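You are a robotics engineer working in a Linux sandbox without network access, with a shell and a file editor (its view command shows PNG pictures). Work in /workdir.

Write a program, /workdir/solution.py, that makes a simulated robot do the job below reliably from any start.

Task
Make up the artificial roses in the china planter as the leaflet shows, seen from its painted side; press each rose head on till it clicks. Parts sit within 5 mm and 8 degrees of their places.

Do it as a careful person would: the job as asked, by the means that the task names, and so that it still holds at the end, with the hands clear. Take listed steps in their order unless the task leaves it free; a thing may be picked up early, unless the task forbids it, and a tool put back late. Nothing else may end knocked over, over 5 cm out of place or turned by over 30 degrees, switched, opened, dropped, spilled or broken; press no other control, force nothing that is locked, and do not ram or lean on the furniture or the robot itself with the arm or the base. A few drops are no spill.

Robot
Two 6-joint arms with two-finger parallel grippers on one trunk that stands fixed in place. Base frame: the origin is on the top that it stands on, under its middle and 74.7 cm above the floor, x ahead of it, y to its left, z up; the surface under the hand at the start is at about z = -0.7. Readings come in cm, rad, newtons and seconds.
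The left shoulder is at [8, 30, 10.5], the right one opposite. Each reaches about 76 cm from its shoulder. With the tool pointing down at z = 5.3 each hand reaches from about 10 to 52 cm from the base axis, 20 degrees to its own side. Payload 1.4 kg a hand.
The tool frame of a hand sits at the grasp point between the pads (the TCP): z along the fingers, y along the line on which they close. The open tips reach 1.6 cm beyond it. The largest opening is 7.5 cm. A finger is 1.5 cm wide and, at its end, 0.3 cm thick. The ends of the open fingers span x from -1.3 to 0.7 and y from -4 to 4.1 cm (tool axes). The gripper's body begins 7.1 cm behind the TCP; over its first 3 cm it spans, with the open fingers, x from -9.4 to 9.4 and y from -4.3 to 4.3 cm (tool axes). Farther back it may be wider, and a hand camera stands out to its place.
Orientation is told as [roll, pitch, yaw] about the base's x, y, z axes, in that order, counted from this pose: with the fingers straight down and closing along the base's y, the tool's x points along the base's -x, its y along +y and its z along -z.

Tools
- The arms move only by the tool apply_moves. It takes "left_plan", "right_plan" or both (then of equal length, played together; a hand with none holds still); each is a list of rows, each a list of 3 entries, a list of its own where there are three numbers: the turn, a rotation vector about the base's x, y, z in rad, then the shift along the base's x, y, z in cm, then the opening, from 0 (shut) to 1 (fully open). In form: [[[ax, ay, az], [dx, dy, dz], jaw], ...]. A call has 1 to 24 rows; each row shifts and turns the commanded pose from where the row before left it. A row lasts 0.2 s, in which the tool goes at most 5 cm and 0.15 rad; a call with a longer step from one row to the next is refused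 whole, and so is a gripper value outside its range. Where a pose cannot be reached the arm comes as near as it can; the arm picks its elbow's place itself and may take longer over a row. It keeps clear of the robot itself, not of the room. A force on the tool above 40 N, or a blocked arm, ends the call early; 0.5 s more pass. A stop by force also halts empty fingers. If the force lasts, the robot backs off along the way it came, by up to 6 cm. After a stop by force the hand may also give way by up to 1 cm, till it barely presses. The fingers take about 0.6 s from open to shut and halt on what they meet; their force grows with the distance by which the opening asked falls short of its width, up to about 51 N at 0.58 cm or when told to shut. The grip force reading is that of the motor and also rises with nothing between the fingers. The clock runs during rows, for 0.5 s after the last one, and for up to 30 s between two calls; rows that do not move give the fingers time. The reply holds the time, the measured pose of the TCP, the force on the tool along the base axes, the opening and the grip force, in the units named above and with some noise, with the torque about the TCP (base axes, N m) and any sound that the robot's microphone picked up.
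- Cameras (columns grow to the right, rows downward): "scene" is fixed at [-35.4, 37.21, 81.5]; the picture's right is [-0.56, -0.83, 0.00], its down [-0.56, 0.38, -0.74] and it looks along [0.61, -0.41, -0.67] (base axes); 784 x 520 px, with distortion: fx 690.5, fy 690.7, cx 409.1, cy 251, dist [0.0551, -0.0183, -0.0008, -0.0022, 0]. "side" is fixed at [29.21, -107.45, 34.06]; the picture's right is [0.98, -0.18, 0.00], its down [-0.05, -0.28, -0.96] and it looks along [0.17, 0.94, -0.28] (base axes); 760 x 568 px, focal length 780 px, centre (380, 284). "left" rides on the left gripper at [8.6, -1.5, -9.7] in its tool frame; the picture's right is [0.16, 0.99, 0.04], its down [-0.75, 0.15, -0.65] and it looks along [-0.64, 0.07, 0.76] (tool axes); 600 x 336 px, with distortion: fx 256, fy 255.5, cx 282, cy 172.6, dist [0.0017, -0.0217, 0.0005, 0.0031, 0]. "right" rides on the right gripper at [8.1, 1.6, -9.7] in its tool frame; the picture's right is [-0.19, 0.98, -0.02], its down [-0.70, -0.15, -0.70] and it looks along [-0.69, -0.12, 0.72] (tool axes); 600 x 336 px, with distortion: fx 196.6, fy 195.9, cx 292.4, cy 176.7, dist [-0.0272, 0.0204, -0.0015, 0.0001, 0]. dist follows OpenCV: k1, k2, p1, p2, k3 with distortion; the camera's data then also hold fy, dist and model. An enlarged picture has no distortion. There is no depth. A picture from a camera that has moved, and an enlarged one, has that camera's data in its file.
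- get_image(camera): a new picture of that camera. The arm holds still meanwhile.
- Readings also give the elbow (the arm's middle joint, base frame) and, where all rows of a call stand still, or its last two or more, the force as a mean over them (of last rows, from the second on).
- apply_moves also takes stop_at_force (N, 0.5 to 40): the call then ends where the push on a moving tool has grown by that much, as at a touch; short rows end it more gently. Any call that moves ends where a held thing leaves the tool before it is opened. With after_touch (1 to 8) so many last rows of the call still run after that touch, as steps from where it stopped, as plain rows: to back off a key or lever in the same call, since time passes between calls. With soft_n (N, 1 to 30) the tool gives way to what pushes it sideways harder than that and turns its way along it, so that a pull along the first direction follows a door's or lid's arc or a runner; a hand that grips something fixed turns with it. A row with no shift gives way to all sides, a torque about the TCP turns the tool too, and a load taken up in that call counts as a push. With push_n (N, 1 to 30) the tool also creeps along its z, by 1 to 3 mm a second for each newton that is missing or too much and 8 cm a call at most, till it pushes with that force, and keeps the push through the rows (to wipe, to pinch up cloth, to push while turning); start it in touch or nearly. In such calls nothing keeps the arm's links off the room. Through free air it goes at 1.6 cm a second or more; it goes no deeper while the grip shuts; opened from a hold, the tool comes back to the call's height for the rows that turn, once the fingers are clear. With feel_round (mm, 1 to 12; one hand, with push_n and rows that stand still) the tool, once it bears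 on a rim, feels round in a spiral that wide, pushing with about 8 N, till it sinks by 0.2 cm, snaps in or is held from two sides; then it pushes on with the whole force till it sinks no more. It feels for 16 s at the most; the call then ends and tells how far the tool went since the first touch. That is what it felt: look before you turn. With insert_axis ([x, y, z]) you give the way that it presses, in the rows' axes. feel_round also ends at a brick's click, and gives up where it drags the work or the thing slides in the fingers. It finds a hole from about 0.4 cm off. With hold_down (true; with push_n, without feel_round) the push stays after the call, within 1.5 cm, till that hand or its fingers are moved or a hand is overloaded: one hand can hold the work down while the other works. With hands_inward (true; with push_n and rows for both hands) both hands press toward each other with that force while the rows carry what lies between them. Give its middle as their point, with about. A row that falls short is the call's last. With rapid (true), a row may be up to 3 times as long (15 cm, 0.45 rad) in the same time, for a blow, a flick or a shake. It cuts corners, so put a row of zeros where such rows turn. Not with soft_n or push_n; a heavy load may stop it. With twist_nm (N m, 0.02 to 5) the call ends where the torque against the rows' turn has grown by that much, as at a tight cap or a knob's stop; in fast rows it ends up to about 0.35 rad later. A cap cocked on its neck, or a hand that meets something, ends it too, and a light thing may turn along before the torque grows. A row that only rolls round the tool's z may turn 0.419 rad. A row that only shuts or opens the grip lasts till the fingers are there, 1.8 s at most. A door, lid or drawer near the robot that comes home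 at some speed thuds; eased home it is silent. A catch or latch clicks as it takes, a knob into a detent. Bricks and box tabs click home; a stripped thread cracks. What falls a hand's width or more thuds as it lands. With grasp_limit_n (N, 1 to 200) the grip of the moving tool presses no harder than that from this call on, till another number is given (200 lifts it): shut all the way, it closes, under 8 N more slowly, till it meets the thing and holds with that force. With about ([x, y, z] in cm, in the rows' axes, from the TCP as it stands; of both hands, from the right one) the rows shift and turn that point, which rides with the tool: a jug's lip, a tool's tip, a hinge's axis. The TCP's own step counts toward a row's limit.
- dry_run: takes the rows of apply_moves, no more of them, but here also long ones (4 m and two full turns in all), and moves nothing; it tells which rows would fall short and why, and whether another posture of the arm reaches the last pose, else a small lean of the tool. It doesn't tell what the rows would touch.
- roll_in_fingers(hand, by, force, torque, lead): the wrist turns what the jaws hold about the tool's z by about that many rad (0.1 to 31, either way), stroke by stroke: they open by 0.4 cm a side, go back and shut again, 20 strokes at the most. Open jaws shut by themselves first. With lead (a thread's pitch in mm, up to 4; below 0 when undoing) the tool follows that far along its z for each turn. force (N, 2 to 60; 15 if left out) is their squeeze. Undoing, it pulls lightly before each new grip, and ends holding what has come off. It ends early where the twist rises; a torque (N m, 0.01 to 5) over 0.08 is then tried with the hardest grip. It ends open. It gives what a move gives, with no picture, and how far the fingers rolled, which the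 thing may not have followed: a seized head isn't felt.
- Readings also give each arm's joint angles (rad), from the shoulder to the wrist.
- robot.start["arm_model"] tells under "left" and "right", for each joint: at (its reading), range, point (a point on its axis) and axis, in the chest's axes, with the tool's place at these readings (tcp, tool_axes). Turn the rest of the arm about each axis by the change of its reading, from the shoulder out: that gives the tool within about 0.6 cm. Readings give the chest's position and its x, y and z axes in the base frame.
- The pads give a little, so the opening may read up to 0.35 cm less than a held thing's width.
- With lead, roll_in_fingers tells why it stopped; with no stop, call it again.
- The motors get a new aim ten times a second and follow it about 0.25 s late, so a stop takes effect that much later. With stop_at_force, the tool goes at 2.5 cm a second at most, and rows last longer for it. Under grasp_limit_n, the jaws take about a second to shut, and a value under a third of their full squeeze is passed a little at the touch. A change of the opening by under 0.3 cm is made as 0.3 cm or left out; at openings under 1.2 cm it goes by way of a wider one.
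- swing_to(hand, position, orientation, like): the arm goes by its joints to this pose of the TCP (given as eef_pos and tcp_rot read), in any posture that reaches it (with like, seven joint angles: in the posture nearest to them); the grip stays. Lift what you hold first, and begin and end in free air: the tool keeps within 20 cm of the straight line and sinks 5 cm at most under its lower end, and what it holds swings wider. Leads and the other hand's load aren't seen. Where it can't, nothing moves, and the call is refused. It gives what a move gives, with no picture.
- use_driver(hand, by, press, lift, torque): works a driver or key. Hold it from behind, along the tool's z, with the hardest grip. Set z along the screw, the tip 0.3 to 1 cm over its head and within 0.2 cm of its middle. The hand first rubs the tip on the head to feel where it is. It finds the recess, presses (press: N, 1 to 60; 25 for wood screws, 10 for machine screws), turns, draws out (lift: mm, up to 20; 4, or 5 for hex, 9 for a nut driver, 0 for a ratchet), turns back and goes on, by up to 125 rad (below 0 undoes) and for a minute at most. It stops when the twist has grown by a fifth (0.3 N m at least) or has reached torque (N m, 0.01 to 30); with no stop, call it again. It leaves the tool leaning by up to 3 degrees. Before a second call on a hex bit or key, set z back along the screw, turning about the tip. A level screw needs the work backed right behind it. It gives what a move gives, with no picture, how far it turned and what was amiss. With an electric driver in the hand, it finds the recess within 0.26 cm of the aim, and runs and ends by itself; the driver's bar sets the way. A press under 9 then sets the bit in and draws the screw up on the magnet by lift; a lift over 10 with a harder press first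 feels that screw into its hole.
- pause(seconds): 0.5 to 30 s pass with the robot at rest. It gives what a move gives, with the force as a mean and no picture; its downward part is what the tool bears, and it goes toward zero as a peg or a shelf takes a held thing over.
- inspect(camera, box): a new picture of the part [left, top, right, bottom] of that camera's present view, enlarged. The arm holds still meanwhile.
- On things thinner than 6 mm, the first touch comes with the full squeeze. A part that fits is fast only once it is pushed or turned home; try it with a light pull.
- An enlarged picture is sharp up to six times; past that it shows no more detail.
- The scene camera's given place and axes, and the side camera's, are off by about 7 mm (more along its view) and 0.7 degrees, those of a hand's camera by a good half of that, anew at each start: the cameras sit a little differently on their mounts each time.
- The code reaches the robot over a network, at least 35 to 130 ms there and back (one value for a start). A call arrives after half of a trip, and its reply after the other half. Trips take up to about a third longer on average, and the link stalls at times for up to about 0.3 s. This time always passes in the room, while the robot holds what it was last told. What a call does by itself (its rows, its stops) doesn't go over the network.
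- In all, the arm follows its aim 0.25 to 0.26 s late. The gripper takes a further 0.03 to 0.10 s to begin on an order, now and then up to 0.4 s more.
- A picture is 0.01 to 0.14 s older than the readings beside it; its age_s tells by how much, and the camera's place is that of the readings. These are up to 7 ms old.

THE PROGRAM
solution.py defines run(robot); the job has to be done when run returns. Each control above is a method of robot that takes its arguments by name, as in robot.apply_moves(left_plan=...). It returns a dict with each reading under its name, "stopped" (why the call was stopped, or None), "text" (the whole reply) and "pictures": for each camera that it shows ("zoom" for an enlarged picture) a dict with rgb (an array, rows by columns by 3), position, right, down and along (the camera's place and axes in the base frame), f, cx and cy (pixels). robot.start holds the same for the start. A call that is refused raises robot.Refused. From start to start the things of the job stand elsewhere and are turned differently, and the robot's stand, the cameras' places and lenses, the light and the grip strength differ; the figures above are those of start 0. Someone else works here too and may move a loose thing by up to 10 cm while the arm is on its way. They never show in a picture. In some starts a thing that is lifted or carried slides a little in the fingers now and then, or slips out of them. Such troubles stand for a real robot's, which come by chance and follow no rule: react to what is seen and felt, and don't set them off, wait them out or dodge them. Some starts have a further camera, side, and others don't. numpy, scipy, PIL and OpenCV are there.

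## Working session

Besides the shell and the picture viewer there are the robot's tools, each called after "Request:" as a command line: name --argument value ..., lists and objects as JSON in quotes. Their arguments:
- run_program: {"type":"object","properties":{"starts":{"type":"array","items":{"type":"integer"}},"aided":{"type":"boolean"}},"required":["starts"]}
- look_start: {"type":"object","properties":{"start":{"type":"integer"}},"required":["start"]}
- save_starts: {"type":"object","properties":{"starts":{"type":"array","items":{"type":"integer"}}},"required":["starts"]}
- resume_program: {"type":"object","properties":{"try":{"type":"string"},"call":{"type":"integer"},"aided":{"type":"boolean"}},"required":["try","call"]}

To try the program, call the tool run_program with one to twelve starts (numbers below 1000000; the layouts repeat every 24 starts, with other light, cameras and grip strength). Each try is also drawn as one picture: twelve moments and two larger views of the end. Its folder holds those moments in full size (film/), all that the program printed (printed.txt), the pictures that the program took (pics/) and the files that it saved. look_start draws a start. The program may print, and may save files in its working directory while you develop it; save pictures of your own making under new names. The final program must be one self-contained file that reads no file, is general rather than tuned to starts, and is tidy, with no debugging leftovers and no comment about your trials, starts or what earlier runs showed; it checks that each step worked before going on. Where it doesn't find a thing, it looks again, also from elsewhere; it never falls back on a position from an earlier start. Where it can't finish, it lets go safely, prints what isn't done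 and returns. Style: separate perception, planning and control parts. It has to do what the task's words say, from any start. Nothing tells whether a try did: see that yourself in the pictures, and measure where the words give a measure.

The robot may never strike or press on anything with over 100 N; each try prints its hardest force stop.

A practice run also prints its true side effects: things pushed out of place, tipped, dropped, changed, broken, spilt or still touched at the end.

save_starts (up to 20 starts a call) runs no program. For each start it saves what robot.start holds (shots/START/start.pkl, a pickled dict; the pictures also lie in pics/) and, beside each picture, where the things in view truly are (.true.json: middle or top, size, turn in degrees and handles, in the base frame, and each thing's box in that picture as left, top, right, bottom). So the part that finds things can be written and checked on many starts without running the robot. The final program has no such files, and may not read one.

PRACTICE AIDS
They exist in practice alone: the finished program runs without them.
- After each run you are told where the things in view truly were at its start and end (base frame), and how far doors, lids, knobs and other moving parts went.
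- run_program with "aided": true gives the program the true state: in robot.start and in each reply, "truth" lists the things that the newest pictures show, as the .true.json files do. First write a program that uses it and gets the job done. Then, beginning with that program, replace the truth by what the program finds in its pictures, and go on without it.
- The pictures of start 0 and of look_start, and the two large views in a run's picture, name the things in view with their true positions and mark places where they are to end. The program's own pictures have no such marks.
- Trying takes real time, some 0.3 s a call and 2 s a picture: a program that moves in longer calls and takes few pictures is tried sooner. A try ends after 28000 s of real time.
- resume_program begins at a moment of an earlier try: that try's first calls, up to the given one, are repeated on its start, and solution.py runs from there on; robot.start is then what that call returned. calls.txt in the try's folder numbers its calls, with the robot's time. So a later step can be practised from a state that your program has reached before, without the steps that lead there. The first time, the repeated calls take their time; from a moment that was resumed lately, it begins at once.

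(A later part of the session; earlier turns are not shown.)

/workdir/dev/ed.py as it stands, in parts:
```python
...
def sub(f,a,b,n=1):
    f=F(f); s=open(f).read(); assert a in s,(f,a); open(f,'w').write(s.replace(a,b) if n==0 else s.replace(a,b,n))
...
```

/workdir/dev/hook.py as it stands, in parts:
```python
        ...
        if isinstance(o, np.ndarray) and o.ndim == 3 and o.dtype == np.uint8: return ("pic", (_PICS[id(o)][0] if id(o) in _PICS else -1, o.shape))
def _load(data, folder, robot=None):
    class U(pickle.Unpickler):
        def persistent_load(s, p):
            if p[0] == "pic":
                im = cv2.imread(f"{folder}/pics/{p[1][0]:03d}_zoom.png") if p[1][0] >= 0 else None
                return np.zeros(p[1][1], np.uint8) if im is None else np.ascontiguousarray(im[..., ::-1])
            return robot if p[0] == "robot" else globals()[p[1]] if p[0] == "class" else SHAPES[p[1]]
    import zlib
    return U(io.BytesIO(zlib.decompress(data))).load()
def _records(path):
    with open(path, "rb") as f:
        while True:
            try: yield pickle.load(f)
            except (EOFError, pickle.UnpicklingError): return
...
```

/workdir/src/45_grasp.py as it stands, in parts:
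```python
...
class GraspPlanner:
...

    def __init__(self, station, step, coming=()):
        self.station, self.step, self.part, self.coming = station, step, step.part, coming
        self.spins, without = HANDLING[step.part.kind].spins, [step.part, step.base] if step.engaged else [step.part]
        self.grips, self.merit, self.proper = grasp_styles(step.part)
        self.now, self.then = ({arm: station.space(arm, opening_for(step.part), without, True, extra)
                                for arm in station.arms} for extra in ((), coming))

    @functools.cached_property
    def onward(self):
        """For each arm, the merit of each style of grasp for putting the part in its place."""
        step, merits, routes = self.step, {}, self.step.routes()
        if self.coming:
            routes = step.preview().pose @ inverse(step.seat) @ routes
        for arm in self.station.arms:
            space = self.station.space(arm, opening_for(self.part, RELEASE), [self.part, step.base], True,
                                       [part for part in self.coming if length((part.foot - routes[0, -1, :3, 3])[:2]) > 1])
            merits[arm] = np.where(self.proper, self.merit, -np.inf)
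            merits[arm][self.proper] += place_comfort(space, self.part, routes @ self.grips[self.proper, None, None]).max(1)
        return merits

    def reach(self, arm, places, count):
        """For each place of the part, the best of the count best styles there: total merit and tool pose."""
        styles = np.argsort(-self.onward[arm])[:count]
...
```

```bash
cd /workdir; cat src/40_space.py src/45_grasp.py
```

```text
# =============================================================================================
# Planning
# =============================================================================================

FINGER_COUNT = 2 * len(FINGER_BALLS)
LINK_COUNT = len(UPPER_ARM_BALLS) + len(FOREARM_BALLS)
JOINT_LEVER = np.array([45.0, 40.0, 35.0, 25.0, 20.0, 14.0])     # cm that the hand travels for a rad
TRAVEL_MARGIN = 2.5


class Space:
    """The room that one arm has: solids, a floor, the rest of the robot, and what the hand carries."""

    def __init__(self, arm, solids, floor, others, opening, load=None):
        self.chain, self.mount, self.floor, self.others = arm.chain, arm.mount, floor, others
        self.opening, self.load = opening, np.zeros((0, 4)) if load is None else load
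        frames = inverse(np.array([place for place, _, _ in solids]))
        self.axes = np.float32(frames[:, :3, :3].transpose(2, 1, 0).reshape(3, -1))
        self.origins = np.float32(frames[:, :3, 3].T.ravel())
        self.halves = np.float32([half for _, half, _ in solids]).T.ravel()
        self.radii = np.float32([radius for _, _, radius in solids])

    def distance(self, points):
        """Distance from points to the nearest solid."""
        beyond = np.abs(np.float32(points.reshape(-1, 3)) @ self.axes + self.origins) - self.halves
        beyond = np.maximum(beyond, 0).reshape(len(beyond), 3, -1) ** 2
        return (np.sqrt(beyond[:, 0] + beyond[:, 1] + beyond[:, 2]) - self.radii).min(1).reshape(points.shape[:-1])

    def gaps(self, q):
        """For each posture: the gap round the arm, that under its fingers, and that round its load."""
        links = self.chain.links(q)
        centres, radii = arm_balls(links, self.opening, self.mount)
        gap, height = self.distance(centres) - radii, centres[..., 2] - radii - self.floor
        height[:, :len(UPPER_ARM_BALLS)] = gap[:, :2] = np.inf
        gap = np.minimum(gap, self.robot_gap(centres, radii, LINK_COUNT))
        arm = np.minimum(gap.min(1), height[:, :-FINGER_COUNT].min(1) - BOARD_HEIGHT)
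        load = np.full(len(q), np.inf)
        if len(self.load):
            points, radii = apply(links[-1], self.load[:, :3]), self.load[:, 3]
            both = np.concatenate([centres[:, :LINK_COUNT], points], 1)
            own = self.robot_gap(both, np.r_[np.zeros(LINK_COUNT), radii], LINK_COUNT)[:, LINK_COUNT:]
            above = points[..., 2] - self.floor - BOARD_HEIGHT
            load = np.minimum(np.minimum(self.distance(points), above) - radii, own).min(1)
        return arm, height[:, -FINGER_COUNT:].min(1), load

    def robot_gap(self, centres, radii, first):
        """Gap to the mast and the other arm and, from ball number first on, to this arm's foot and upper arm."""
        out, up = length(centres[..., :2]), centres[..., 2]
        gap = np.min([np.hypot(np.maximum(out - radius, 0), np.maximum(up - top, 0)) for radius, top in MAST], axis=0)
        if len(self.others):
            apart = cdist(centres.reshape(-1, 3), self.others[:, :3]) - self.others[:, 3] - 1.0
            gap = np.minimum(gap, apart.min(1).reshape(gap.shape))
        hand = centres[:, first:]
        foot = length(np.maximum(np.abs(hand - self.chain.foot * [1, 1, 0]) - [2.2, 9.0, 3.5], 0)) - 3.0
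        shoulder, bone = centres[:, :1], centres[:, len(UPPER_ARM_BALLS) - 1, None] - centres[:, :1]
        along = np.clip(((hand - shoulder) * bone).sum(-1, keepdims=True) / UPPER_ARM ** 2, 0, 1)
        gap[:, first:] = np.minimum(gap[:, first:], np.minimum(foot, length(hand - shoulder - along * bone) - 4.6))
        return gap - radii

    def clearance(self, q):
        arm, under, load = self.gaps(np.atleast_2d(q))
        return np.min([arm, under - BOARD_HEIGHT, load], axis=0)


def travel(a, b):
    return length((a - b) * JOINT_LEVER)


def plan_path(space, start, goal):
    """Joint waypoints from start to goal that keep clear, or None. The margin tapers off at tight ends."""
    ends = np.array([start, goal])
    tools, tight = space.chain.forward(ends), np.minimum(space.clearance(ends), TRAVEL_MARGIN)

    def fits(q):
        away = np.stack([travel(q, start), travel(q, goal)], 1)
        needed = np.minimum((tight - 0.25 + 0.13 * np.maximum(away - 2, 0)).min(1), TRAVEL_MARGIN)
        return (space.clearance(q) >= needed) & (space.chain.is_usual(q, -0.05) | (away.min(1) < 5))

    def passes(a, b):
        q = np.linspace(a, b, 3 + int(travel(a, b) / 1.5))
        return fits(q[2::5]).all() and fits(q).all()

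    if passes(start, goal):
        return [goal]
    nodes, verdicts = ends, {}
    for count in (12, 40, 120):
        shifts = RANDOM.normal([0, 0, 7], [5, 5, 5], (count, 2, 3)) * RANDOM.uniform(0.3, 1.5, (count, 2, 1))
        raised = space.chain.solve(shifted(tools, shifts))[0].reshape(-1, 6)
        between = start + RANDOM.uniform(-0.1, 1.1, (2 * count, 1)) * (goal - start)
        between += RANDOM.normal([0, -0.45, 0, 0, 0, 0], [0.15, 0.35, 0.3, 0.3, 0.2, 0.2], between.shape)
        fresh = np.clip(np.vstack([raised, between]), space.chain.low + 0.1, space.chain.high - 0.06)
        fresh = fresh[space.chain.is_usual(fresh, 0.05)]
        nodes = np.vstack([nodes, fresh[fits(fresh)]])
        costs = travel(nodes[:, None], nodes[None]) + 10.0
        for (i, j), good in verdicts.items():
            costs[i, j] = costs[j, i] = costs[i, j] * good
        for _ in range(150):
            before, route = dijkstra(costs, indices=0, return_predecessors=True)[1], [1]
            if before[1] < 0:
                break
            while route[0] != 0:
                route.insert(0, before[route[0]])
            for i, j in zip(route, route[1:]):
                if (i, j) not in verdicts:
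                    verdicts[i, j] = passes(nodes[i], nodes[j])
                if not verdicts[i, j]:
                    costs[i, j] = costs[j, i] = 0
                    break
            else:
                return list(nodes[route[1:]])
    return None


def postures_facing(arm, eyes, points, opening, share=1.0, sway=0.45):
    """Random postures with the camera at the eyes and the points in its picture, clear of the fingers."""
    toward = points.mean(0) - eyes
    count, axis = len(eyes), arm.mount[:3, 2]
    tilt = np.arctan2(length(toward[:, :2]), -toward[:, 2]) - math.atan2(-axis[0], axis[2])
    R = tool_rotation(bearing(toward) + RANDOM.normal(0, sway, count), tilt + RANDOM.uniform(-0.25, 0.6, count))
    R = R @ rot_z(RANDOM.normal(0, 0.6 * sway, count))
    tools = pose(R, eyes - R @ arm.mount[:3, 3])
    q, room = arm.chain.solve(tools)
    kept = np.flatnonzero((room > 0.08) & (np.abs(q[:, 4]) < 1.0))
    local = apply(inverse(tools[kept]), points).reshape(-1, 3)
    lens = View(arm.lens, arm.mount, None, PALM_BALLS, finger_wedges(np.eye(4), opening))
    kept = kept[lens.shows(local, 12).reshape(len(kept), len(points)).mean(1) >= share]
    return kept, q[kept]


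def plan_calibration(space, arm, sheet, count):
    """Postures that show the leaflet and tell the most about the arm's errors, in a short tour."""
    points = apply(sheet, SHEET_POINTS)
    eyes = RANDOM.uniform([5, -15, space.floor + 3], [45, 50, 60], (6000, 3)) * [1, SIDE[arm.hand], 1]
    eyes = eyes[angle_between(points.mean(0) - eyes, sheet[:3, 2]) < 0.95]
    q = postures_facing(arm, eyes, points, space.opening, 0.75, 0.8)[1][:600]
    q = q[space.clearance(q) > TRAVEL_MARGIN]
    effects = []
    for posture in q:
        links = arm.chain.links(posture)
        camera = links[-1] @ arm.mount
        R, lever = camera[:3, :3], points.mean(0) - camera[:3, 3]
        mount = np.block([[np.cross(R.T, lever).T * 0.007, R * 0.4], [R * 0.007, np.zeros((3, 3))]])
        effect = np.c_[jacobian(links, points.mean(0)) * 0.03, mount, np.diag([1, 1, 1, 0.02, 0.02, 0.02])]
        effects.append(effect / np.repeat([0.08, 0.002], 3)[:, None])
    effects, known, chosen = np.array(effects), np.eye(18), []
    for _ in range(min(count, len(q))):
        gain = np.linalg.slogdet(np.eye(6) + effects @ np.linalg.inv(known) @ effects.transpose(0, 2, 1))[1]
        gain[chosen] = -1
        chosen.append(int(gain.argmax()))
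        known = known + effects[chosen[-1]].T @ effects[chosen[-1]]
    return tour(arm.joints, q[chosen])


def tour(start, postures):
    left, order = list(postures), [start]
    while left:
        order.append(left.pop(int(np.argmin(travel(np.array(left), order[-1])))))
    return order[1:]


def plan_survey(spaces, arms, cells, wedges, count):
    """High postures for both arms from which every cell is seen well, from several sides."""
    options = []
    for arm, space in zip(arms, spaces):
        q = RANDOM.uniform([-1.9, -1.0, 0.6, 0.2, -0.7, -1.9], [1.9, 0.7, 2.0, 1.45, 0.7, 1.9], (900, 6))
        tools = arm.chain.forward(q)
        cameras = tools @ arm.mount
        good = ((cameras[:, 2, 2] < -0.3) & (cameras[:, 2, 3] < space.floor + 26) & (np.abs(tools[:, :2, 3]) < 58).all(1)
                & arm.chain.is_usual(q, 0.08))
        good[good] = space.clearance(q[good]) > TRAVEL_MARGIN
        for posture, tool, camera in zip(q[good], tools[good], cameras[good]):
            palm = np.c_[apply(tool, PALM_BALLS[:, :3]), PALM_BALLS[:, 3]]
            view = View(arm.lens, camera, None, np.vstack([STAND_BALLS, palm]), finger_wedges(tool, space.opening))
            rays = cells - view.eye
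            worth = view.shows(cells, 10, wedges) * np.clip(1.7 - length(rays) / 55, 0, 1) * -unit(rays)[:, 2]
            options.append((arm, posture, worth, unit(rays)))
    covered, chosen = np.zeros(len(cells)), []
    novelty = np.array([worth for _, _, worth, _ in options])
    for _ in range(count):
        best = int((np.exp(-covered) - np.exp(-covered - novelty)).sum(1).argmax())
        covered, chosen = covered + novelty[best], chosen + [options[best]]
        for row, (_, _, _, rays) in zip(novelty, options):
            row *= np.where(options[best][2] > 0.2, np.clip(length(rays - options[best][3]) / 0.4, 0.2, 1), 1)
    return [tour(arm.joints, [posture for owner, posture, _, _ in chosen if owner is arm]) for arm in arms]


def plan_watch(space, arm, points, screens, things, beside, elevation):
    """A posture from which the arm's camera sees the points, from another side than the eyes beside do.

    elevation is the range of angles at which it may look down. Screens and things must not stand in
    front of the points, and things had better not stand behind them. Gives the posture's merit too.
    """
    middle, count = points.mean(0), 12000
    up, away = RANDOM.uniform(*elevation, count), RANDOM.uniform(11 + length(points - middle).max(), 65, count)
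    rays = heading(RANDOM.uniform(-math.pi, math.pi, count)) * np.cos(up)[:, None] + np.sin(up)[:, None] * UP
    eyes, merit = middle + rays * away[:, None], -np.maximum(away - 22, 0) / 50
    if len(beside):
        apart = np.min([np.abs(np.sin(bearing(rays) - bearing(eye - middle))) for eye in beside], axis=0)
        merit += 2.0 * np.sqrt(np.minimum(apart, 0.9))
    kept, q = postures_facing(arm, eyes, points, space.opening)
    merit = merit[kept] - travel(q, arm.joints) / 400
    order = np.argsort(-merit)[:500]
    order = order[space.clearance(q[order]) > TRAVEL_MARGIN] if len(order) else order
    if not len(order):
        return -np.inf, None
    eyes = np.repeat(eyes[kept[order]], len(points), axis=0)
    lines = np.tile(points, (len(order), 1)) - eyes
    thing = first_hit(eyes, unit(lines), None, things)
    screen = first_hit(eyes, unit(lines), np.vstack([space.others[:-FINGER_COUNT], STAND_BALLS]), screens)
    hidden = (np.minimum(thing, screen) < length(lines) - 0.3).reshape(len(order), -1).mean(1)
    merit = merit[order] - 2.5 * hidden - np.isfinite(thing).reshape(len(order), -1).mean(1)
    best = np.argmax(merit - 99 * (hidden > 0.7))
    return (merit[best], q[order[best]]) if hidden[best] <= 0.7 else (-np.inf, None)


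# ---- Grasps, and the routes by which the parts go into their places ----

class Handling:
    """How a kind of part is handled.

    width is what the fingers close on and play what they open beyond it; the hand comes in from
    hover cm behind, and lifts the part by lift. The part looks the same after any of its spins.
    """

    def __init__(self, width, play, force, hover, lift, spins):
        self.width, self.play, self.force, self.hover, self.lift = width, play, force, hover, lift
        self.spins = pose(rot_z(np.linspace(0, 2 * math.pi, spins, endpoint=False)))


HANDLING = {"block": Handling(5.1, 2.0, 40, 4.5, 4.0, 2), "stem": Handling(0.66, 1.9, 20, 6.0, 4.5, 24),
            "leaf": Handling(1.27, 1.3, 20, 4.0, 4.0, 2), "rose": Handling(4.7, 1.6, 20, 4.5, 4.0, 24)}
HARDEST_PRESS = 32.0
APPROACH = 2.5          # height over its base at which a part is first looked at
CRAMPED = -15.0         # merit of a grasp that is only a last resort
RELEASE = 0.65          # share of their play that the fingers open to let go


def opening_for(part, share=1.0):
    handling = HANDLING[part.kind]
    return min(handling.width * part.scale + share * handling.play, FULL_OPENING)


def grasp_styles(part):
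    """Ways to hold a part: the tool's poses in its frame, their merits, and which are fit to assemble it with."""
    if part.kind == "block":
        styles = grid(np.arange(-0.45, 0.56, 0.1), [0], [0], np.linspace(-4, 4, 5), [BLOCK[2] - 0.35], [0])
        tilt, turn, lean, x, z, depth = styles.T
        merit = -np.abs(tilt - 0.15) - 0.25 * np.abs(x)
    elif part.kind == "leaf":
        tilts = np.arange(-0.3, 0.71, 0.1)
        styles = np.vstack([grid(tilts, np.linspace(-0.6, 0.6, 7), [0], [0], [1.25], [0.9]),
                            grid(tilts[5:], [-1.45, -1.15, -0.85, 0.85, 1.15, 1.45], [0], [0], [1.7], [0.9]),
                            grid(tilts[2::2], [-0.5, 0, 0.5], [-0.55, -0.3, 0.3, 0.55], [0], [1.15], [0.9])])
        tilt, turn, lean, x, z, depth = styles.T
        merit = -np.abs(tilt - 0.45) - np.minimum(3 * turn ** 4, 1.2) - 3 * np.abs(lean)
    elif part.kind == "rose":
        tilt, turn, lean, x, z, depth = grid(np.arange(-0.45, 0.85, 0.075), [0], [0], [0], [2.15], [0.5]).T
        merit = -3 * np.abs(tilt - 0.6)
    else:
        height = STEM_HEIGHT[part.name]
        levels = np.arange(8.0, min(height - 1.1, 14.5), 1.2)
        styles = np.vstack([grid(np.arange(0.1, 1.15, 0.13), [0], [0], [0], levels, [0.4]),
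                            grid([1.1, 1.25, 1.4], [0], [0], [0], levels, [1.3])])
        tilt, turn, lean, x, z, depth = styles[(height - styles[:, 4]) * part.scale * np.cos(styles[:, 0]) < 6.0].T
        merit = -0.15 * np.clip(z * part.scale + 14 * tilt - 18, 0, 4) - 0.4 * np.abs(tilt - 0.45) - (depth > 1)
    R = rot_x(lean) @ tool_rotation(turn, tilt)
    pinch = part.scale * np.c_[x, 0 * x, z]
    return pose(R, pinch - depth[:, None] * R[:, :, 2]), merit, (lean == 0) & (np.abs(turn) < 0.7)


def backed(tool, distance):
    return tool @ pose(position=(0, 0, -distance))


def block_routes(planter):
    """The block dips one corner into the planter, feels for both walls, and then levels out and sinks."""
    steps = np.array([[0.12, 0.3, 0.7, 0.6, 3.0], [0.12, 0.3, 0.7, 0.6, -0.7], [0.12, 0.3, -0.3, -0.3, -0.7],
                      [0.12, 0.0, -0.3, -0.35, -1.2], [0.0, 0.0, -0.4, 0.0, -1.7], [0.0, 0.0, 0.0, 0.0, -2.7],
                      [0.0, 0.0, 0.0, 0.0, -3.6]])
    pitch, roll, short_x, short_y, height = steps.T
    routes = []
    for end, side in grid([1, -1], [1, -1]):
        corner = planter.scale * BLOCK / 2 * [end, side, 0] + 0.7 * UP
        R = rot_y(end * pitch) @ rot_x(-side * roll)
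        places = corner + np.c_[-end * short_x, -side * short_y, height + planter.scale * PLANTER[2]]
        routes += [planter.pose @ pose(R, places - R @ corner) @ spin for spin in HANDLING["block"].spins]
    return np.array(routes)


class Step:
    """One part going into or onto its base, at a place along the planter."""

    DEPTHS = {"block": PLANTER[2] - PLANTER_FLOOR, "stem": BLOCK[2], "leaf": COLLAR_DEPTH, "rose": SOCKET_DEPTH}

    def __init__(self, part, base, planter, along=0.0):
        self.part, self.base, self.planter, self.along = part, base, planter, along
        self.clicked = self.done = False

    @property
    def depth(self):
        return self.DEPTHS[self.part.kind] * self.part.scale

    @property
    def mouth(self):
        """Where the part's foot meets the base."""
        if self.part.kind != "stem":
            return self.base.top
        holes = self.base.at(grid(HOLES, [0], [BLOCK[2]]))
        return holes[length(holes - self.planter.at((self.along, 0, 0))).argmin()]

    @property
    def upright(self):
        return rot_z(bearing(self.planter.pose[:3, 0]) + math.pi / 2 * (self.part.kind == "leaf"))

    @property
    def seat(self):
        return pose(rot_between(UP, self.base.axis) @ self.upright, self.mouth - self.depth * self.base.axis)

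    @property
    def sunk(self):
        """How far the part's foot is below the mouth."""
        return (self.mouth - self.part.foot) @ self.base.axis

    @property
    def offset(self):
        """How far the part's foot is beside the line along which it goes in."""
        return length(self.mouth - self.sunk * self.base.axis - self.part.foot)

    @property
    def twist(self):
        if self.part.kind not in ("block", "leaf"):
            return 0.0
        return wrap(bearing(self.upright.T @ self.part.pose[:3, 0]), math.pi)

    @property
    def engaged(self):
        return self.offset < 0.9 and -0.2 < self.sunk < self.depth + 1 and self.part.axis[2] > 0.9

    @property
    def seated(self):
        return (self.engaged and self.sunk > self.depth - 0.45 and abs(self.twist) < 0.085
                and (self.clicked or self.part.kind != "rose"))

    def lined_up(self, depth):
        """The pose nearest to the part's own in which it is in line with its base, its foot at that depth."""
        R = rot_z(-self.twist) @ self.part.pose[:3, :3]
        return pose(rot_between(R[:, 2], self.base.axis) @ R, self.mouth - depth * self.base.axis)

    def routes(self):
        """Each way to the seat, as a run of the part's poses."""
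        if self.part.kind == "block":
            return block_routes(self.base)
        heights = np.outer([self.depth + APPROACH, self.depth, 0], self.base.axis)
        return shifted((self.seat @ HANDLING[self.part.kind].spins)[:, None], heights)

    def preview(self):
        """A stand-in for the part where it will be in the end."""
        height = PLANTER_FLOOR
        if self.base.kind == "stem":
            height += STEM_HEIGHT[self.base.name] - self.DEPTHS[self.part.kind]
        return Part(self.part.name, pose(self.upright, self.planter.at((self.along, 0, height))), self.part.scale)


def plan_steps(parts, colours):
    """The leaflet's steps. The planter's x axis runs from left to right as seen from its painted side."""
    planter, block, *loose = parts

    def take(name):
        return loose.pop([part.name for part in loose].index(name))

    stems = [take(name) for name in STEM_ROW]
    return ([Step(block, planter, planter)]
            + [Step(stems[k], block, planter, HOLES[k]) for k in (2, 1, 3, 0, 4)]
            + [Step(take("leaf"), stems[k], planter, HOLES[k]) for k in (1, 3, 2)]
            + [Step(take(colours[k] + " rose"), stems[k], planter, HOLES[k]) for k in (0, 4, 1, 3, 2)])


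def comfort(space, tools):
    """How well an arm gets through runs of tool poses: below CRAMPED barely, minus infinity not at all."""
    q, room = space.chain.solve(tools)
    room = room.min(-1)
    merit, kept = np.full(room.shape, -np.inf), room > 0.0
    if kept.any():
        gap, under, _ = space.gaps(q[kept].reshape(-1, 6))
        gap, room = np.minimum(gap, 5 * (under + 0.35)).reshape(kept.sum(), -1).min(1), room[kept]
        strain = 0.05 / (room + 0.002) + 0.6 / np.maximum(gap + 0.2, 0.1) + 0.15 * (q[kept][:, -1, 4:] ** 2).sum(1)
        strain += 3 * np.maximum(np.abs(q[kept][..., 4]).max(1) - 0.9, 0)
        merit[kept] = np.where(gap > -0.15, CRAMPED * ((gap < 0.1) | (room < 0.035)) - strain, -np.inf)
    return merit


def pick_comfort(space, part, tools):
    handling = HANDLING[part.kind]
    run = [backed(tools, share * handling.hover) for share in (1, 0.5)] + [shifted(tools, handling.lift * UP), tools]
    return comfort(space, np.stack(run, -3))


def place_comfort(space, part, tools):
    """tools holds the tool's poses along routes. A rose's route has to leave the wrist room to press."""
    away = [backed(tools[..., -1:, :, :], share * HANDLING[part.kind].hover) for share in (0.4, 0.8)]
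    merit = comfort(space, np.concatenate([*away, tools], -3))
    if part.kind == "rose":
        q = space.chain.solve(tools[..., -1, :, :])[0]
        links = space.chain.links(q)
        lever = np.cross(links[3][..., :3, 1], links[-1][..., :3, 3] - links[3][..., :3, 3])[..., 2]
        pressed = q[..., 3] - lever * HARDEST_PRESS / 100 / JOINT_STIFFNESS[3]
        merit -= 8 * np.maximum(pressed - space.chain.high[3], 0)
    return merit


class Grasp:
    """An arm, the tool's pose in the part's frame, and the spot that the part is only to be moved to, if any."""

    def __init__(self, merit=-np.inf, arm=None, tool=None, spot=None):
        self.merit, self.arm, self.tool, self.spot = merit, arm, tool, spot


class GraspPlanner:
    """Chooses the arm and grasp for a step, and a place to set the part down on the way if that is needed.

    coming are parts that will stand in the planter by the time that the step is taken.
    """

    def __init__(self, station, step, coming=()):
        self.station, self.step, self.part, self.coming = station, step, step.part, coming
        self.spins, without = HANDLING[step.part.kind].spins, [step.part, step.base] if step.engaged else [step.part]
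        self.grips, self.merit, self.proper = grasp_styles(step.part)
        self.now, self.then = ({arm: station.space(arm, opening_for(step.part), without, True, extra)
                                for arm in station.arms} for extra in ((), coming))

    def onward(self):
        """For each arm, the merit of each style of grasp for putting the part in its place."""
        step, merits, routes = self.step, {}, self.step.routes()
        if self.coming:
            routes = step.preview().pose @ inverse(step.seat) @ routes
        for arm in self.station.arms:
            space = self.station.space(arm, opening_for(self.part, RELEASE), [self.part, step.base], True,
                                       [part for part in self.coming if length((part.foot - routes[0, -1, :3, 3])[:2]) > 1])
            merits[arm] = np.where(self.proper, self.merit, -np.inf)
            merits[arm][self.proper] += place_comfort(space, self.part, routes @ self.grips[self.proper, None, None]).max(1)
        return merits

    def reach(self, arm, places, count):
        """For each place of the part, the best of the count best styles there: total merit and tool pose."""
        styles = np.argsort(-self.onward[arm])[:count]
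        grasps = (self.spins @ self.grips[styles, None]).reshape(-1, 4, 4)
        totals = pick_comfort(self.then[arm], self.part, places[:, None] @ grasps)
        totals += np.repeat(self.onward[arm][styles], len(self.spins))
        return totals.max(1), grasps[totals.argmax(1)]

    def shut_in(self):
        """Whether no hand will get at the part by then."""
        tools = self.part.pose @ self.spins @ self.grips[:, None]
        return max(pick_comfort(space, self.part, tools).max() for space in self.then.values()) < -1.8

    def direct(self):
        """The best grasp for taking the part straight to its seat."""
        plans = [(*self.reach(arm, self.part.pose[None], 99), arm) for arm in self.station.arms]
        merit, tool, arm = max(plans, key=lambda plan: plan[0][0])
        return Grasp(merit[0], arm, tool[0])

    def free_spots(self, count=260):
        """Poses in which the part could rest on the table, and a merit for those known to be bare."""
        station, part = self.station, self.part
        points = np.vstack([RANDOM.uniform([12, -45, 0], [55, 45, 0], (count, 3)), *station.bare_spots * 8])
        spots = pose(rot_z(RANDOM.uniform(-math.pi, math.pi, len(points))), points * [1, 1, 0] + station.floor * UP)
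        if part.kind == "stem":
            spots = spots @ pose(rot_y(math.pi / 2), (-part.shape.bulk[0], 0, 1.0))
        balls = part.balls()
        gap = (self.then[station.arms[0]].distance(apply(spots, balls[:, :3])) - balls[:, 3]).min(1)
        free = (gap > 2.0) & within(station.table, points, 8.0)
        return spots[free], 0.5 * (np.arange(len(points)) >= count)[free] - 0.5

    def detour(self):
        """The best grasp for moving the part to a spot from which it can be taken to its seat."""
        spots, worth = self.free_spots()
        worth += np.max([self.reach(arm, spots, max(24 // len(self.spins), 2))[0] for arm in self.now], axis=0)
        order, best = np.argsort(-worth)[:60], Grasp()
        for arm, space in self.now.items():
            grasps = self.spins @ self.grips[:, None]
            picks = pick_comfort(space, self.part, self.part.pose @ grasps) + 0.5 * self.merit[:, None]
            for style in np.argsort(-picks.max(1))[:5]:
                downs = pick_comfort(space, self.part, spots[order, None] @ grasps[style]).max(1)
                totals = worth[order] + picks[style].max() + 0.5 * downs - 0.4
                if totals.max() > best.merit:
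                    best = Grasp(totals.max(), arm, grasps[style, picks[style].argmax()], spots[order[totals.argmax()]])
        return best

    def choose(self):
        best = self.direct()
        if best.merit < -2.3 and self.part.kind != "stem" and not self.step.engaged:
            best = max(best, self.detour(), key=lambda grasp: grasp.merit)
        return best
```

```bash
cd /workdir; grep -c inspect runs/028_start3/calls.txt; ls runs/028_start3/pics/*zoom.png | wc -l; ls runs/028_start3/pics | tail -4; tail -3 runs/028_start3/calls.txt; cat dev/L.py dev/show.py dev/n.sh dev/calls.py dev/b.sh dev/ed.py
```

```text
292
292
997_zoom.json
997_zoom.png
998_zoom.json
998_zoom.png
1129 1656.3 s inspect
1130 1661.5 s apply_moves
1131 1664.5 s apply_moves
import sys,pickle,json,glob,os,time
sys.path.insert(0,'/workdir/dev'); os.chdir('/workdir')
from mont import mont
for _f in sorted(glob.glob('/workdir/src/*.py'))+['dev/hook.py']: exec(compile(open(_f).read(),_f,'exec'))
def note(*a): print(*[round(float(v),2) if isinstance(v,(float,np.floating)) else v for v in a])
def snaps(run,name=None):
    f=glob.glob(f"runs/{run}")[0]; return [(c,n,lambda d=d:_load(d,f)) for c,n,d in _records(f+"/snaps.pkl") if name in (None,n)]
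def unpack(d):
    v=View.__new__(View); v.maps={}; v.__dict__.update(d); v.rgb=cv2.imdecode(d['rgb'],1); return v
def loadlog(run):
    D=pickle.load(open(f'runs/{run}/log.pkl','rb')); D['views']=[unpack(d) for d in D['views']]
    D['close']=[(t,[unpack(d) for d in V]) for t,V in D.get('close',[])]
    S,size=D['sheet']; Lv=pose(rot_between(S[:3,2],sheet_pose(np.zeros(3),bearing(S[:3,2]))[:3,2])); D['sheet']=Lv@S,size
    for v in D['views']+[v for t,V in D['close'] for v in V]:
        v.camera=Lv@v.camera; v.balls=np.c_[apply(Lv,v.balls[:,:3]),v.balls[:,3]]; v.wedges=[np.c_[apply(Lv,w[:,:3]),w[:,3]] for w in v.wedges]
    return D
def save(ims,cols,f='/tmp/m.png'): cv2.imwrite(f,mont([np.ascontiguousarray(i[...,::-1]) for i in ims],cols))
def truth(s):
    th={}
    for f in glob.glob(f'shots/{s}/pics/*.true.json'):
        for t in json.load(open(f))['things']: th[(t['name'],tuple(t['centre']))]=t
    return list(th.values())
def draw(v,parts,col=(255,0,255),im=None):
    im=v.rgb.copy() if im is None else im
    for p in parts:
        P=p.at(p.shape.edges(apply(inverse(p.pose),v.eye)/p.scale)[0]); P=P[v.shows(P,0,p.wedges())]
        for u in v.project(P): cv2.circle(im,tuple(int(k) for k in np.round(u*8)),7,col,-1,cv2.LINE_AA,3)
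        if p.kind=='rose': cv2.polylines(im,[cv2.convexHull(v.project(p.at(revolved(*PETALS))).astype(np.int32))],True,col,1)
    return im
exec(open('dev/L.py').read())
def crop(v,P,r,size=330):
    c=v.project(P[None])[0]; k=size/(2*r*v.pixels_per_cm(P)); M=np.array([[k,0,size/2-k*c[0]],[0,k,size/2-k*c[1]]])
    w=View(dict(rgb=cv2.warpAffine(v.rgb,M,(size,size),flags=cv2.INTER_CUBIC),f=v.f*k,cx=k*v.centre[0]+M[0,2]+.5,cy=k*v.centre[1]+M[1,2]+.5),v.camera,v.hand,v.balls,v.wedges)
    w.rgb=np.uint8(255*(w.rgb/255.)**.7); return w
def show(run,calls,r=None,size=330):
    ims=[]
    for c,n,get in snaps(run):
        if c not in calls or n not in('fit','fit_joint'): continue
        a=get(); I=a[0]; getattr(I,n)(*a[1:])
        parts,views,P=([a[1]],a[2],a[1].middle) if n=='fit' else ([a[2].part,a[2].base],a[3],a[2].part.foot+.5*UP)
        for v in views:
            w=crop(v,P,r or (2.2 if n!='fit' else length(parts[0].extent()-P).max()+2.5),size); im=w.rgb.copy()
            for p,col in zip(parts,((255,0,255),(255,255,0))):
                Q=p.at(p.shape.edges(apply(inverse(p.pose),w.eye)/p.scale)[0]); Q=Q[w.shows(Q,0,I.station.wedges())]
                for u in w.project(Q): cv2.circle(im,tuple(int(k) for k in np.round(u*8)),8,col,-1,cv2.LINE_AA,3)
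                if p.kind=='rose': cv2.polylines(im,[cv2.convexHull(w.project(p.at(revolved(*PETALS))).astype(np.int32))],True,col,1)
            im=np.ascontiguousarray(im[::-1,::-1]) if w.camera[2,1]>0 else im
            cv2.putText(im,f'{c}{v.hand[0]}',(3,14),0,.5,(255,255,255),1); ims.append(im)
    return ims
if __name__=='__main__':
    ims=[]; r=float(os.environ.get('R',0)); size=int(os.environ.get('S',330))
    for arg in sys.argv[1:]:
        run,cs=arg.split(':'); ims+=show(run,[int(c) for c in cs.split(',')],r,size)
    save(ims,min(1320//size,len(ims)))
#!/bin/sh
# n.sh run from to : notes between call numbers
awk -F'[]|[]' -v a=$2 -v b=$3 '$4>=a && $4<=b' /workdir/runs/$1/notes.txt | sed 's/^\[[0-9]*|[0-9]*|\([0-9]*\)\]/\1/; s/  */ /g; s/\[ /[/g; s/ \]/]/g; s/\([[ -]\)0\.\([0-9]\)/\1.\2/g' | cut -c1-${4:-190}
exec(open('dev/L.py').read())
run,a,b=sys.argv[1],int(sys.argv[2]),int(sys.argv[3]); what=sys.argv[4:] 
for c,n,k,r in _records(glob.glob(f'runs/{run}')[0]+'/calls.pkl'):
    if a<=c<=b:
        h=k.get('camera') or ('left' if 'left_plan' in k else 'right'); P=k.get(h+'_plan')
        print(c,r.get('clock'),n[:5],h[0],(len(P),np.sum([p[1] for p in P],0),round(P[-1][2],2)) if P else '',r.get(h+'_eef_pos'),r.get(h+'_gripper_width'),r.get(h+'_finger_force'),r.get(h+'_wrist_force'),(r.get('stopped') or '')[:60],r.get('heard') or '',[(t['centre'],t['yaw'],t['tilt']) for t in r.get('truth') or [] if any(w in t['name'] for w in what)] or '')
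#!/bin/sh
cd /workdir; python3 dev/build.py src/*.py dev/hook.py "$@" && python3 -m py_compile solution.py
import glob
def F(k): return glob.glob(f'/workdir/src/{k}*.py')[0] if k[0].isdigit() else k
def sub(f,a,b,n=1):
    f=F(f); s=open(f).read(); assert a in s,(f,a); open(f,'w').write(s.replace(a,b) if n==0 else s.replace(a,b,n))
def between(f,a,b,new):
    f=F(f); s=open(f).read(); i=s.index(a); j=s.index(b,i+1) if b else len(s); open(f,'w').write(s[:i]+new+s[j:])
```

```bash
cd /workdir; python3 - <<'E'
exec(open('dev/ed.py').read())
sub('dev/hook.py','''def _load(data, folder, robot=None):
''','''@functools.cache
def _files(folder):
    import glob
    files = sorted(glob.glob(folder + "/pics/*_zoom.png"), key=lambda f: int(f.split("/")[-1].split("_")[0]))
    calls = [r[0] for r in _records(folder + "/calls.pkl") if r[1] == "inspect"]
    return dict(zip(calls[::-1], files[::-1]))
def _load(data, folder, robot=None):
''')
sub('dev/hook.py','''cv2.imread(f"{folder}/pics/{p[1][0]:03d}_zoom.png")''','''cv2.imread(_files(folder)[p[1][0]])''')
E
grep -n "take leaf\|TROUBLE" runs/028_start3/notes.txt | cut -c1-150 | head -40
```

```text
161:[809|65|488] take leaf -1.55 right tilt 0.4 [-0.35  0.    2.18] [18.6  -6.26 -0.3 ] None
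172:[870|65|522] TROUBLE the leaf did not go onto the medium stem
179:[915|66|544] TROUBLE the leaf did not go onto the medium stem
187:[972|67|573] TROUBLE the leaf did not go onto the medium stem
195:[1025|67|602] TROUBLE the leaf did not go onto the medium stem
199:[1064|69|622] take leaf -0.86 right tilt 0.5 [-0.43  0.    2.14] [25.42  9.23  0.76] None
219:[1123|71|663] take leaf -1.63 right tilt 0.6 [-0.47 -0.2   2.09] [21.28 25.35 -0.24] None
229:[1182|72|697] TROUBLE the leaf did not go onto the medium stem
236:[1226|72|720] TROUBLE the leaf did not go onto the medium stem
244:[1285|73|750] TROUBLE the leaf did not go onto the medium stem
251:[1328|73|774] TROUBLE the leaf did not go onto the medium stem
255:[1371|76|795] take leaf -3.49 right tilt 0.4 [0.34 0.07 2.18] [ 49.35 -10.24  -0.28] [ 25.79 -28.63  -0.24]
261:[1409|78|821] take leaf -1.6 right tilt 0.6 [-0.47 -0.2   2.09] [25.77  6.32  0.74] None
271:[1462|78|855] TROUBLE the leaf did not go onto the medium stem
288:[1519|79|895] take leaf -0.86 right tilt 0.5 [0.42 0.09 2.14] [ 25.95 -28.75  -0.34] None
```

```bash
cd /workdir; dev/n.sh 028_start3 488 660 250
```

```text
488 place short stem [1.49] [.86 .86] .86 [41.88 -31.35 .82] [-.01 0.]
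488 check short stem offset .06 high -.05 twist .0 True
488 take leaf -1.55 right tilt .4 [-.35 0. 2.18] [18.6 -6.26 -.3] None
492 place leaf [1.7] [.8] .91 [18.89 -6.2 -.55] [.01 -.01]
492 confirm [-.18 .01 .35]
497 grip [.04 -.09 .02] .96 [-1.4 -.7 -.2]
499 carry -1.28 [.41 .24 1.56 .99 .11 .25]
504 joint 1 [.44 .65 .9 .89] [.32, .82] rel [.24 .05 2.86] tilt [-.05 -.03] [-0. -0.] twist -.02 sd [.09 .12 .04] slip [-.29 .1 .08] cross .94
508 joint 0 [.57 .55 .87 0.] [.41, .75] rel [-.06 0. .41] tilt [.01 .01] [-0. -0.] twist -.01 sd [.07 .14 .04] slip [.03 .02 -.02] cross .94
510 joint 0 [.59 .57 .6 .87 0. .86] [.44, .7] rel [-.09 -.07 .41] tilt [0. .01] [-0. -0.] twist .01 sd [.05 .05 .03] slip [.05 -.06 -.06] cross .99
514 sink -.15 -.14 .05 [-2.5 -2.3 -2.1]
518 sink .2 -.04 .12 [1.9 .6 4.9]
522 sink .6 -.06 .24 [-2.7 -1.3 2.]
522 TROUBLE the leaf did not go onto the medium stem
523 carry -1.21 [.41 .27 1.52 1.04 .12 .25]
528 joint 1 [.53 .62 .9 .83] [.48, .87] rel [.02 .25 2.58] tilt [.08 -.07] [-.01 0.] twist .01 sd [.08 .1 .05] slip [.11 .25 -.04] cross .98
534 joint 0 [.69 .49 .88 .75] [.35, .8] rel [-.05 -.08 .46] tilt [-.01 -0.] [-.01 -0.] twist -.02 sd [.05 .08 .04] slip [.02 -.03 -.01] cross .99
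536 sink -.15 -.03 .04 [-3.3 -1.2 -2.5]
540 sink .2 -.02 .09 [2. 1.9 4.6]
544 sink .6 .02 .41 [.8 -.1 6.2]
544 TROUBLE the leaf did not go onto the medium stem
550 place planter [1.89] [.82 .91] .78 [40.55 -21.09 -.43] [-.02 -.01]
550 carry -.61 [.44 .2 1.63 .93 .22 .23]
557 joint 1 [.55 .74 .78 .87] [.33, .78] rel [.24 -.47 2.27] tilt [-.01 -.06] [-.01 -0.] twist .02 sd [.07 .09 .03] slip [-.08 .07 .12] cross .98
563 joint 0 [.67 .67 .86 .79] [.35, .8] rel [-.03 -.08 .54] tilt [.02 .01] [-.01 -0.] twist .0 sd [.06 .07 .04] slip [-0. -.05 -.09] cross .99
565 sink -.15 -.16 .06 [1.7 .2 2.3]
569 sink .2 -.0 .19 [1.9 .9 4.]
573 sink .6 .02 .32 [2.1 1.4 6.7]
573 TROUBLE the leaf did not go onto the medium stem
575 carry -.53 [.48 .21 1.61 .96 .28 .29]
580 joint 1 [.68 .73 .91 .86] [.46, .8] rel [.25 -.04 2.63] tilt [-.07 .08] [-0. -0.] twist -.05 sd [.06 .09 .04] slip [.08 -.13 -.1] cross 1.0
588 joint 0 [.78 .61 .86 0.] [.42, .83] rel [.01 -0. .36] tilt [.02 .01] [-.01 -0.] twist -.0 sd [.05 .15 .04] slip [.02 -.01 .04] cross .99
590 joint 0 [.78 .62 .54 .86 0. .84] [.41, .69] rel [.02 .02 .35] tilt [.02 .01] [-0. -0.] twist -.0 sd [.05 .05 .03] slip [-.01 -.03 .04] cross .99
594 sink -.15 -.02 .05 [.4 1.6 .2]
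598 sink .2 -.01 .09 [1.5 .2 2.1]
602 sink .6 .04 .33 [1.6 .2 5.7]
602 TROUBLE the leaf did not go onto the medium stem
604 carry -.34 [1.1 .48 1.71 .54 .05 0.]
618 place planter [1.83] [.95 .91] .62 [40.39 -20.68 -.17] [-.03 -.01]
622 place leaf [1.62 .99 .79 .91] [.79 .73] .84 [25.42 9.23 .76] [-.02 -.02]
622 take leaf -.86 right tilt .5 [-.43 0. 2.14] [25.42 9.23 .76] None
625 place leaf [1.53] [.71] .88 [25.71 9.7 .51] [-.01 -.01]
625 confirm [-.37 -.06 .49]
630 grip [.01 .08 -.03] .96 [-.6 -1.1 .3]
632 carry -.72 [.44 .12 1.72 .83 .15 .27]
636 joint 1 [.64 .69 .9 .89] [.4, .91] rel [-.61 .58 2.41] tilt [.03 .08] [-0. 0.] twist -.14 sd [.05 .11 .04] slip [.05 -.02 -.04] cross .9
643 joint 0 [.86 .61 .92 0.] [.49, .95] rel [-.04 .03 .35] tilt [0. .01] [-0. 0.] twist -.01 sd [.06 .14 .04] slip [.01 -0. -0.] cross .97
645 joint 0 [.8 .61 .78 .89 0. .91] [.35, .5] rel [-.01 -.04 .31] tilt [0. .01] [-0. 0.] twist -.01 sd [.03 .08 .03] slip [.03 -.01 -.01] cross .97
646 sink -.15 -.04 .03 [2.5 .2 2.]
649 sink .2 .19 .06 [.1 .2 -1.6]
650 sink .6 .51 .01 [.6 1.2 .4]
651 sink 1.5 1.53 .12 [1.8 0. 1.2]
652 sink 2.4 2.49 .05 [1.1 1.3 .3]
653 sink 3.3 3.35 .09 [3.2 1.1 1.3]
654 sink 4.2 4.19 .06 [2.4 .3 1.9]
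655 sink 5.1 5.14 .12 [1.7 1.6 1.3]
656 sink 5.62 5.58 .04 [3.1 1.6 1.8]
658 joint 0 [.67 .62 .76 .56] [.88, .84] rel [-.04 .03 -5.65] tilt [.02 .01] [0. 0.] twist -.01 sd [.1 .1 .05] slip [.11 .05 -.05] cross .94
```

```bash
cd /workdir; R=2 S=440 python3 dev/show.py 028_start3:510,590,645 | cut -c1-220
```

```text
  joint 0 [0.59 0.57 0.6  0.87 0.   0.86] [0.44, 0.7] rel [-0.09 -0.07  0.41] tilt [0.   0.01] [-0. -0.] twist 0.01 sd [0.05 0.05 0.03] slip [ 0.05 -0.06 -0.06] cross 0.99
  joint 0 [0.78 0.62 0.54 0.86 0.   0.84] [0.41, 0.69] rel [0.02 0.02 0.35] tilt [0.02 0.01] [-0. -0.] twist -0.0 sd [0.05 0.05 0.03] slip [-0.01 -0.03  0.04] cross 0.99
  joint 0 [0.8  0.61 0.78 0.89 0.   0.91] [0.35, 0.5] rel [-0.01 -0.04  0.31] tilt [0.   0.01] [-0.  0.] twist -0.01 sd [0.03 0.08 0.03] slip [ 0.03 -0.01 -0.01] cross 0.97
```

View /tmp/m.png

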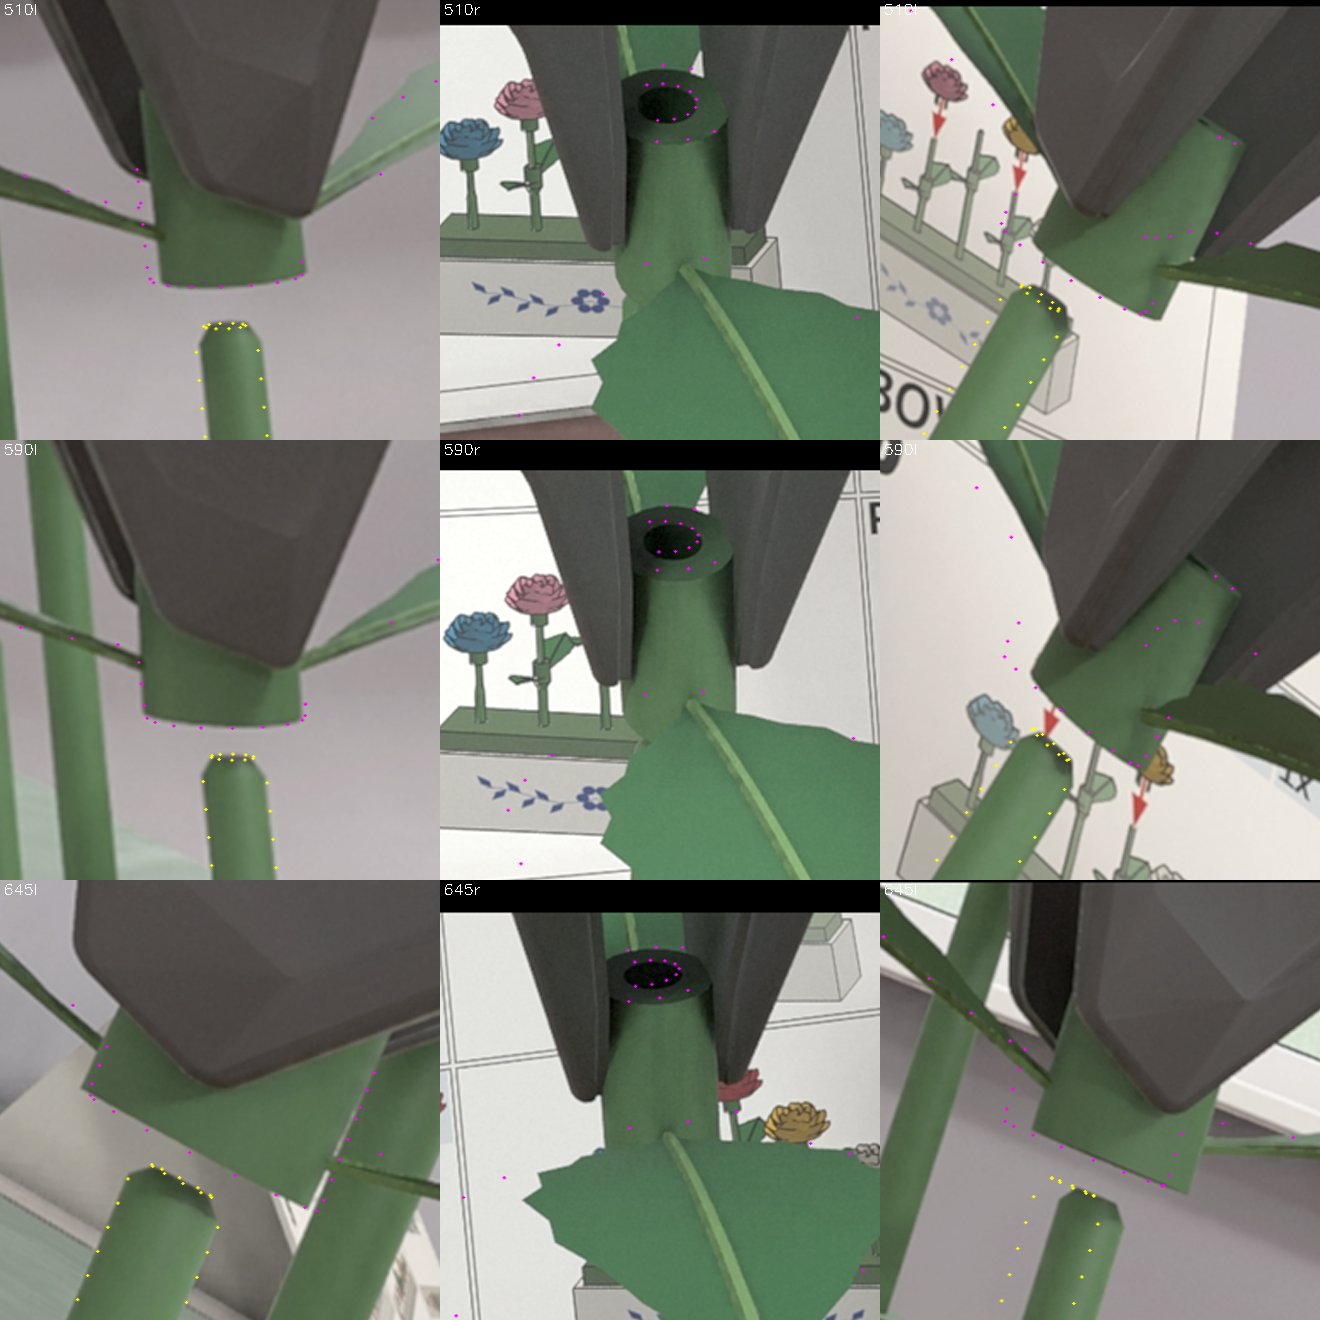

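```bash
cd /workdir; R=6.5 S=440 python3 dev/show.py 028_start3:590,645 | cut -c1-220; python3 dev/calls.py 028_start3 586 590 leaf medium | cut -c1-400
```

```text
  joint 0 [0.78 0.62 0.54 0.86 0.   0.84] [0.41, 0.69] rel [0.02 0.02 0.35] tilt [0.02 0.01] [-0. -0.] twist -0.0 sd [0.05 0.05 0.03] slip [-0.01 -0.03  0.04] cross 0.99
  joint 0 [0.8  0.61 0.78 0.89 0.   0.91] [0.35, 0.5] rel [-0.01 -0.04  0.31] tilt [0.   0.01] [-0.  0.] twist -0.01 sd [0.03 0.08 0.03] slip [ 0.03 -0.01 -0.01] cross 0.97
586 889.3 apply r (2, array([ 0.4 ,  0.49, -0.59]), 0.0) [39.7, -15.84, 18.72] 0.96 20.7 [-3.3, -1.4, -3.8]   [([40.0, -15.5, 8.5], -84.0, 0), ([40.0, -15.6, 18.0], -79.0, 5), ([21.5, 25.2, 0.4], -69.0, 0), ([41.5, -26.1, 8.5], -98.0, 0), ([49.7, -10.3, 0.4], -153.0, 0), ([67.2, -12.9, 13.4], -80.0, 0)]
587 None inspe l  None None None None   [([40.0, -15.5, 8.5], -84.0, 0), ([40.0, -15.6, 18.0], -79.0, 5), ([21.5, 25.2, 0.4], -69.0, 0), ([41.5, -26.1, 8.5], -98.0, 0), ([49.7, -10.3, 0.4], -153.0, 0), ([67.2, -12.9, 13.4], -80.0, 0)]
588 None inspe r  None None None None   [([40.0, -15.5, 8.5], -84.0, 0), ([40.0, -15.6, 18.0], -79.0, 5), ([21.5, 25.2, 0.4], -69.0, 0), ([41.5, -26.1, 8.5], -98.0, 0), ([49.7, -10.3, 0.4], -153.0, 0), ([67.2, -12.9, 13.4], -80.0, 0)]
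589 894.2 apply l (20, array([-15.85,  -5.74,  -0.99]), 0.0) [31.02, -4.5, 22.0] 0.0 12.5 [0.0, -0.6, 0.2]   [([40.0, -15.5, 8.5], -84.0, 0), ([40.0, -15.6, 18.0], -79.0, 5), ([21.5, 25.2, 0.4], -69.0, 0), ([41.5, -26.1, 8.5], -98.0, 0), ([49.7, -10.3, 0.4], -153.0, 0), ([67.2, -12.9, 13.4], -80.0, 0)]
590 None inspe l  None None None None   [([40.0, -15.5, 8.5], -84.0, 0), ([40.0, -15.6, 18.0], -79.0, 5), ([21.5, 25.2, 0.4], -69.0, 0), ([41.5, -26.1, 8.5], -98.0, 0), ([49.7, -10.3, 0.4], -153.0, 0), ([67.2, -12.9, 13.4], -80.0, 0)]
```

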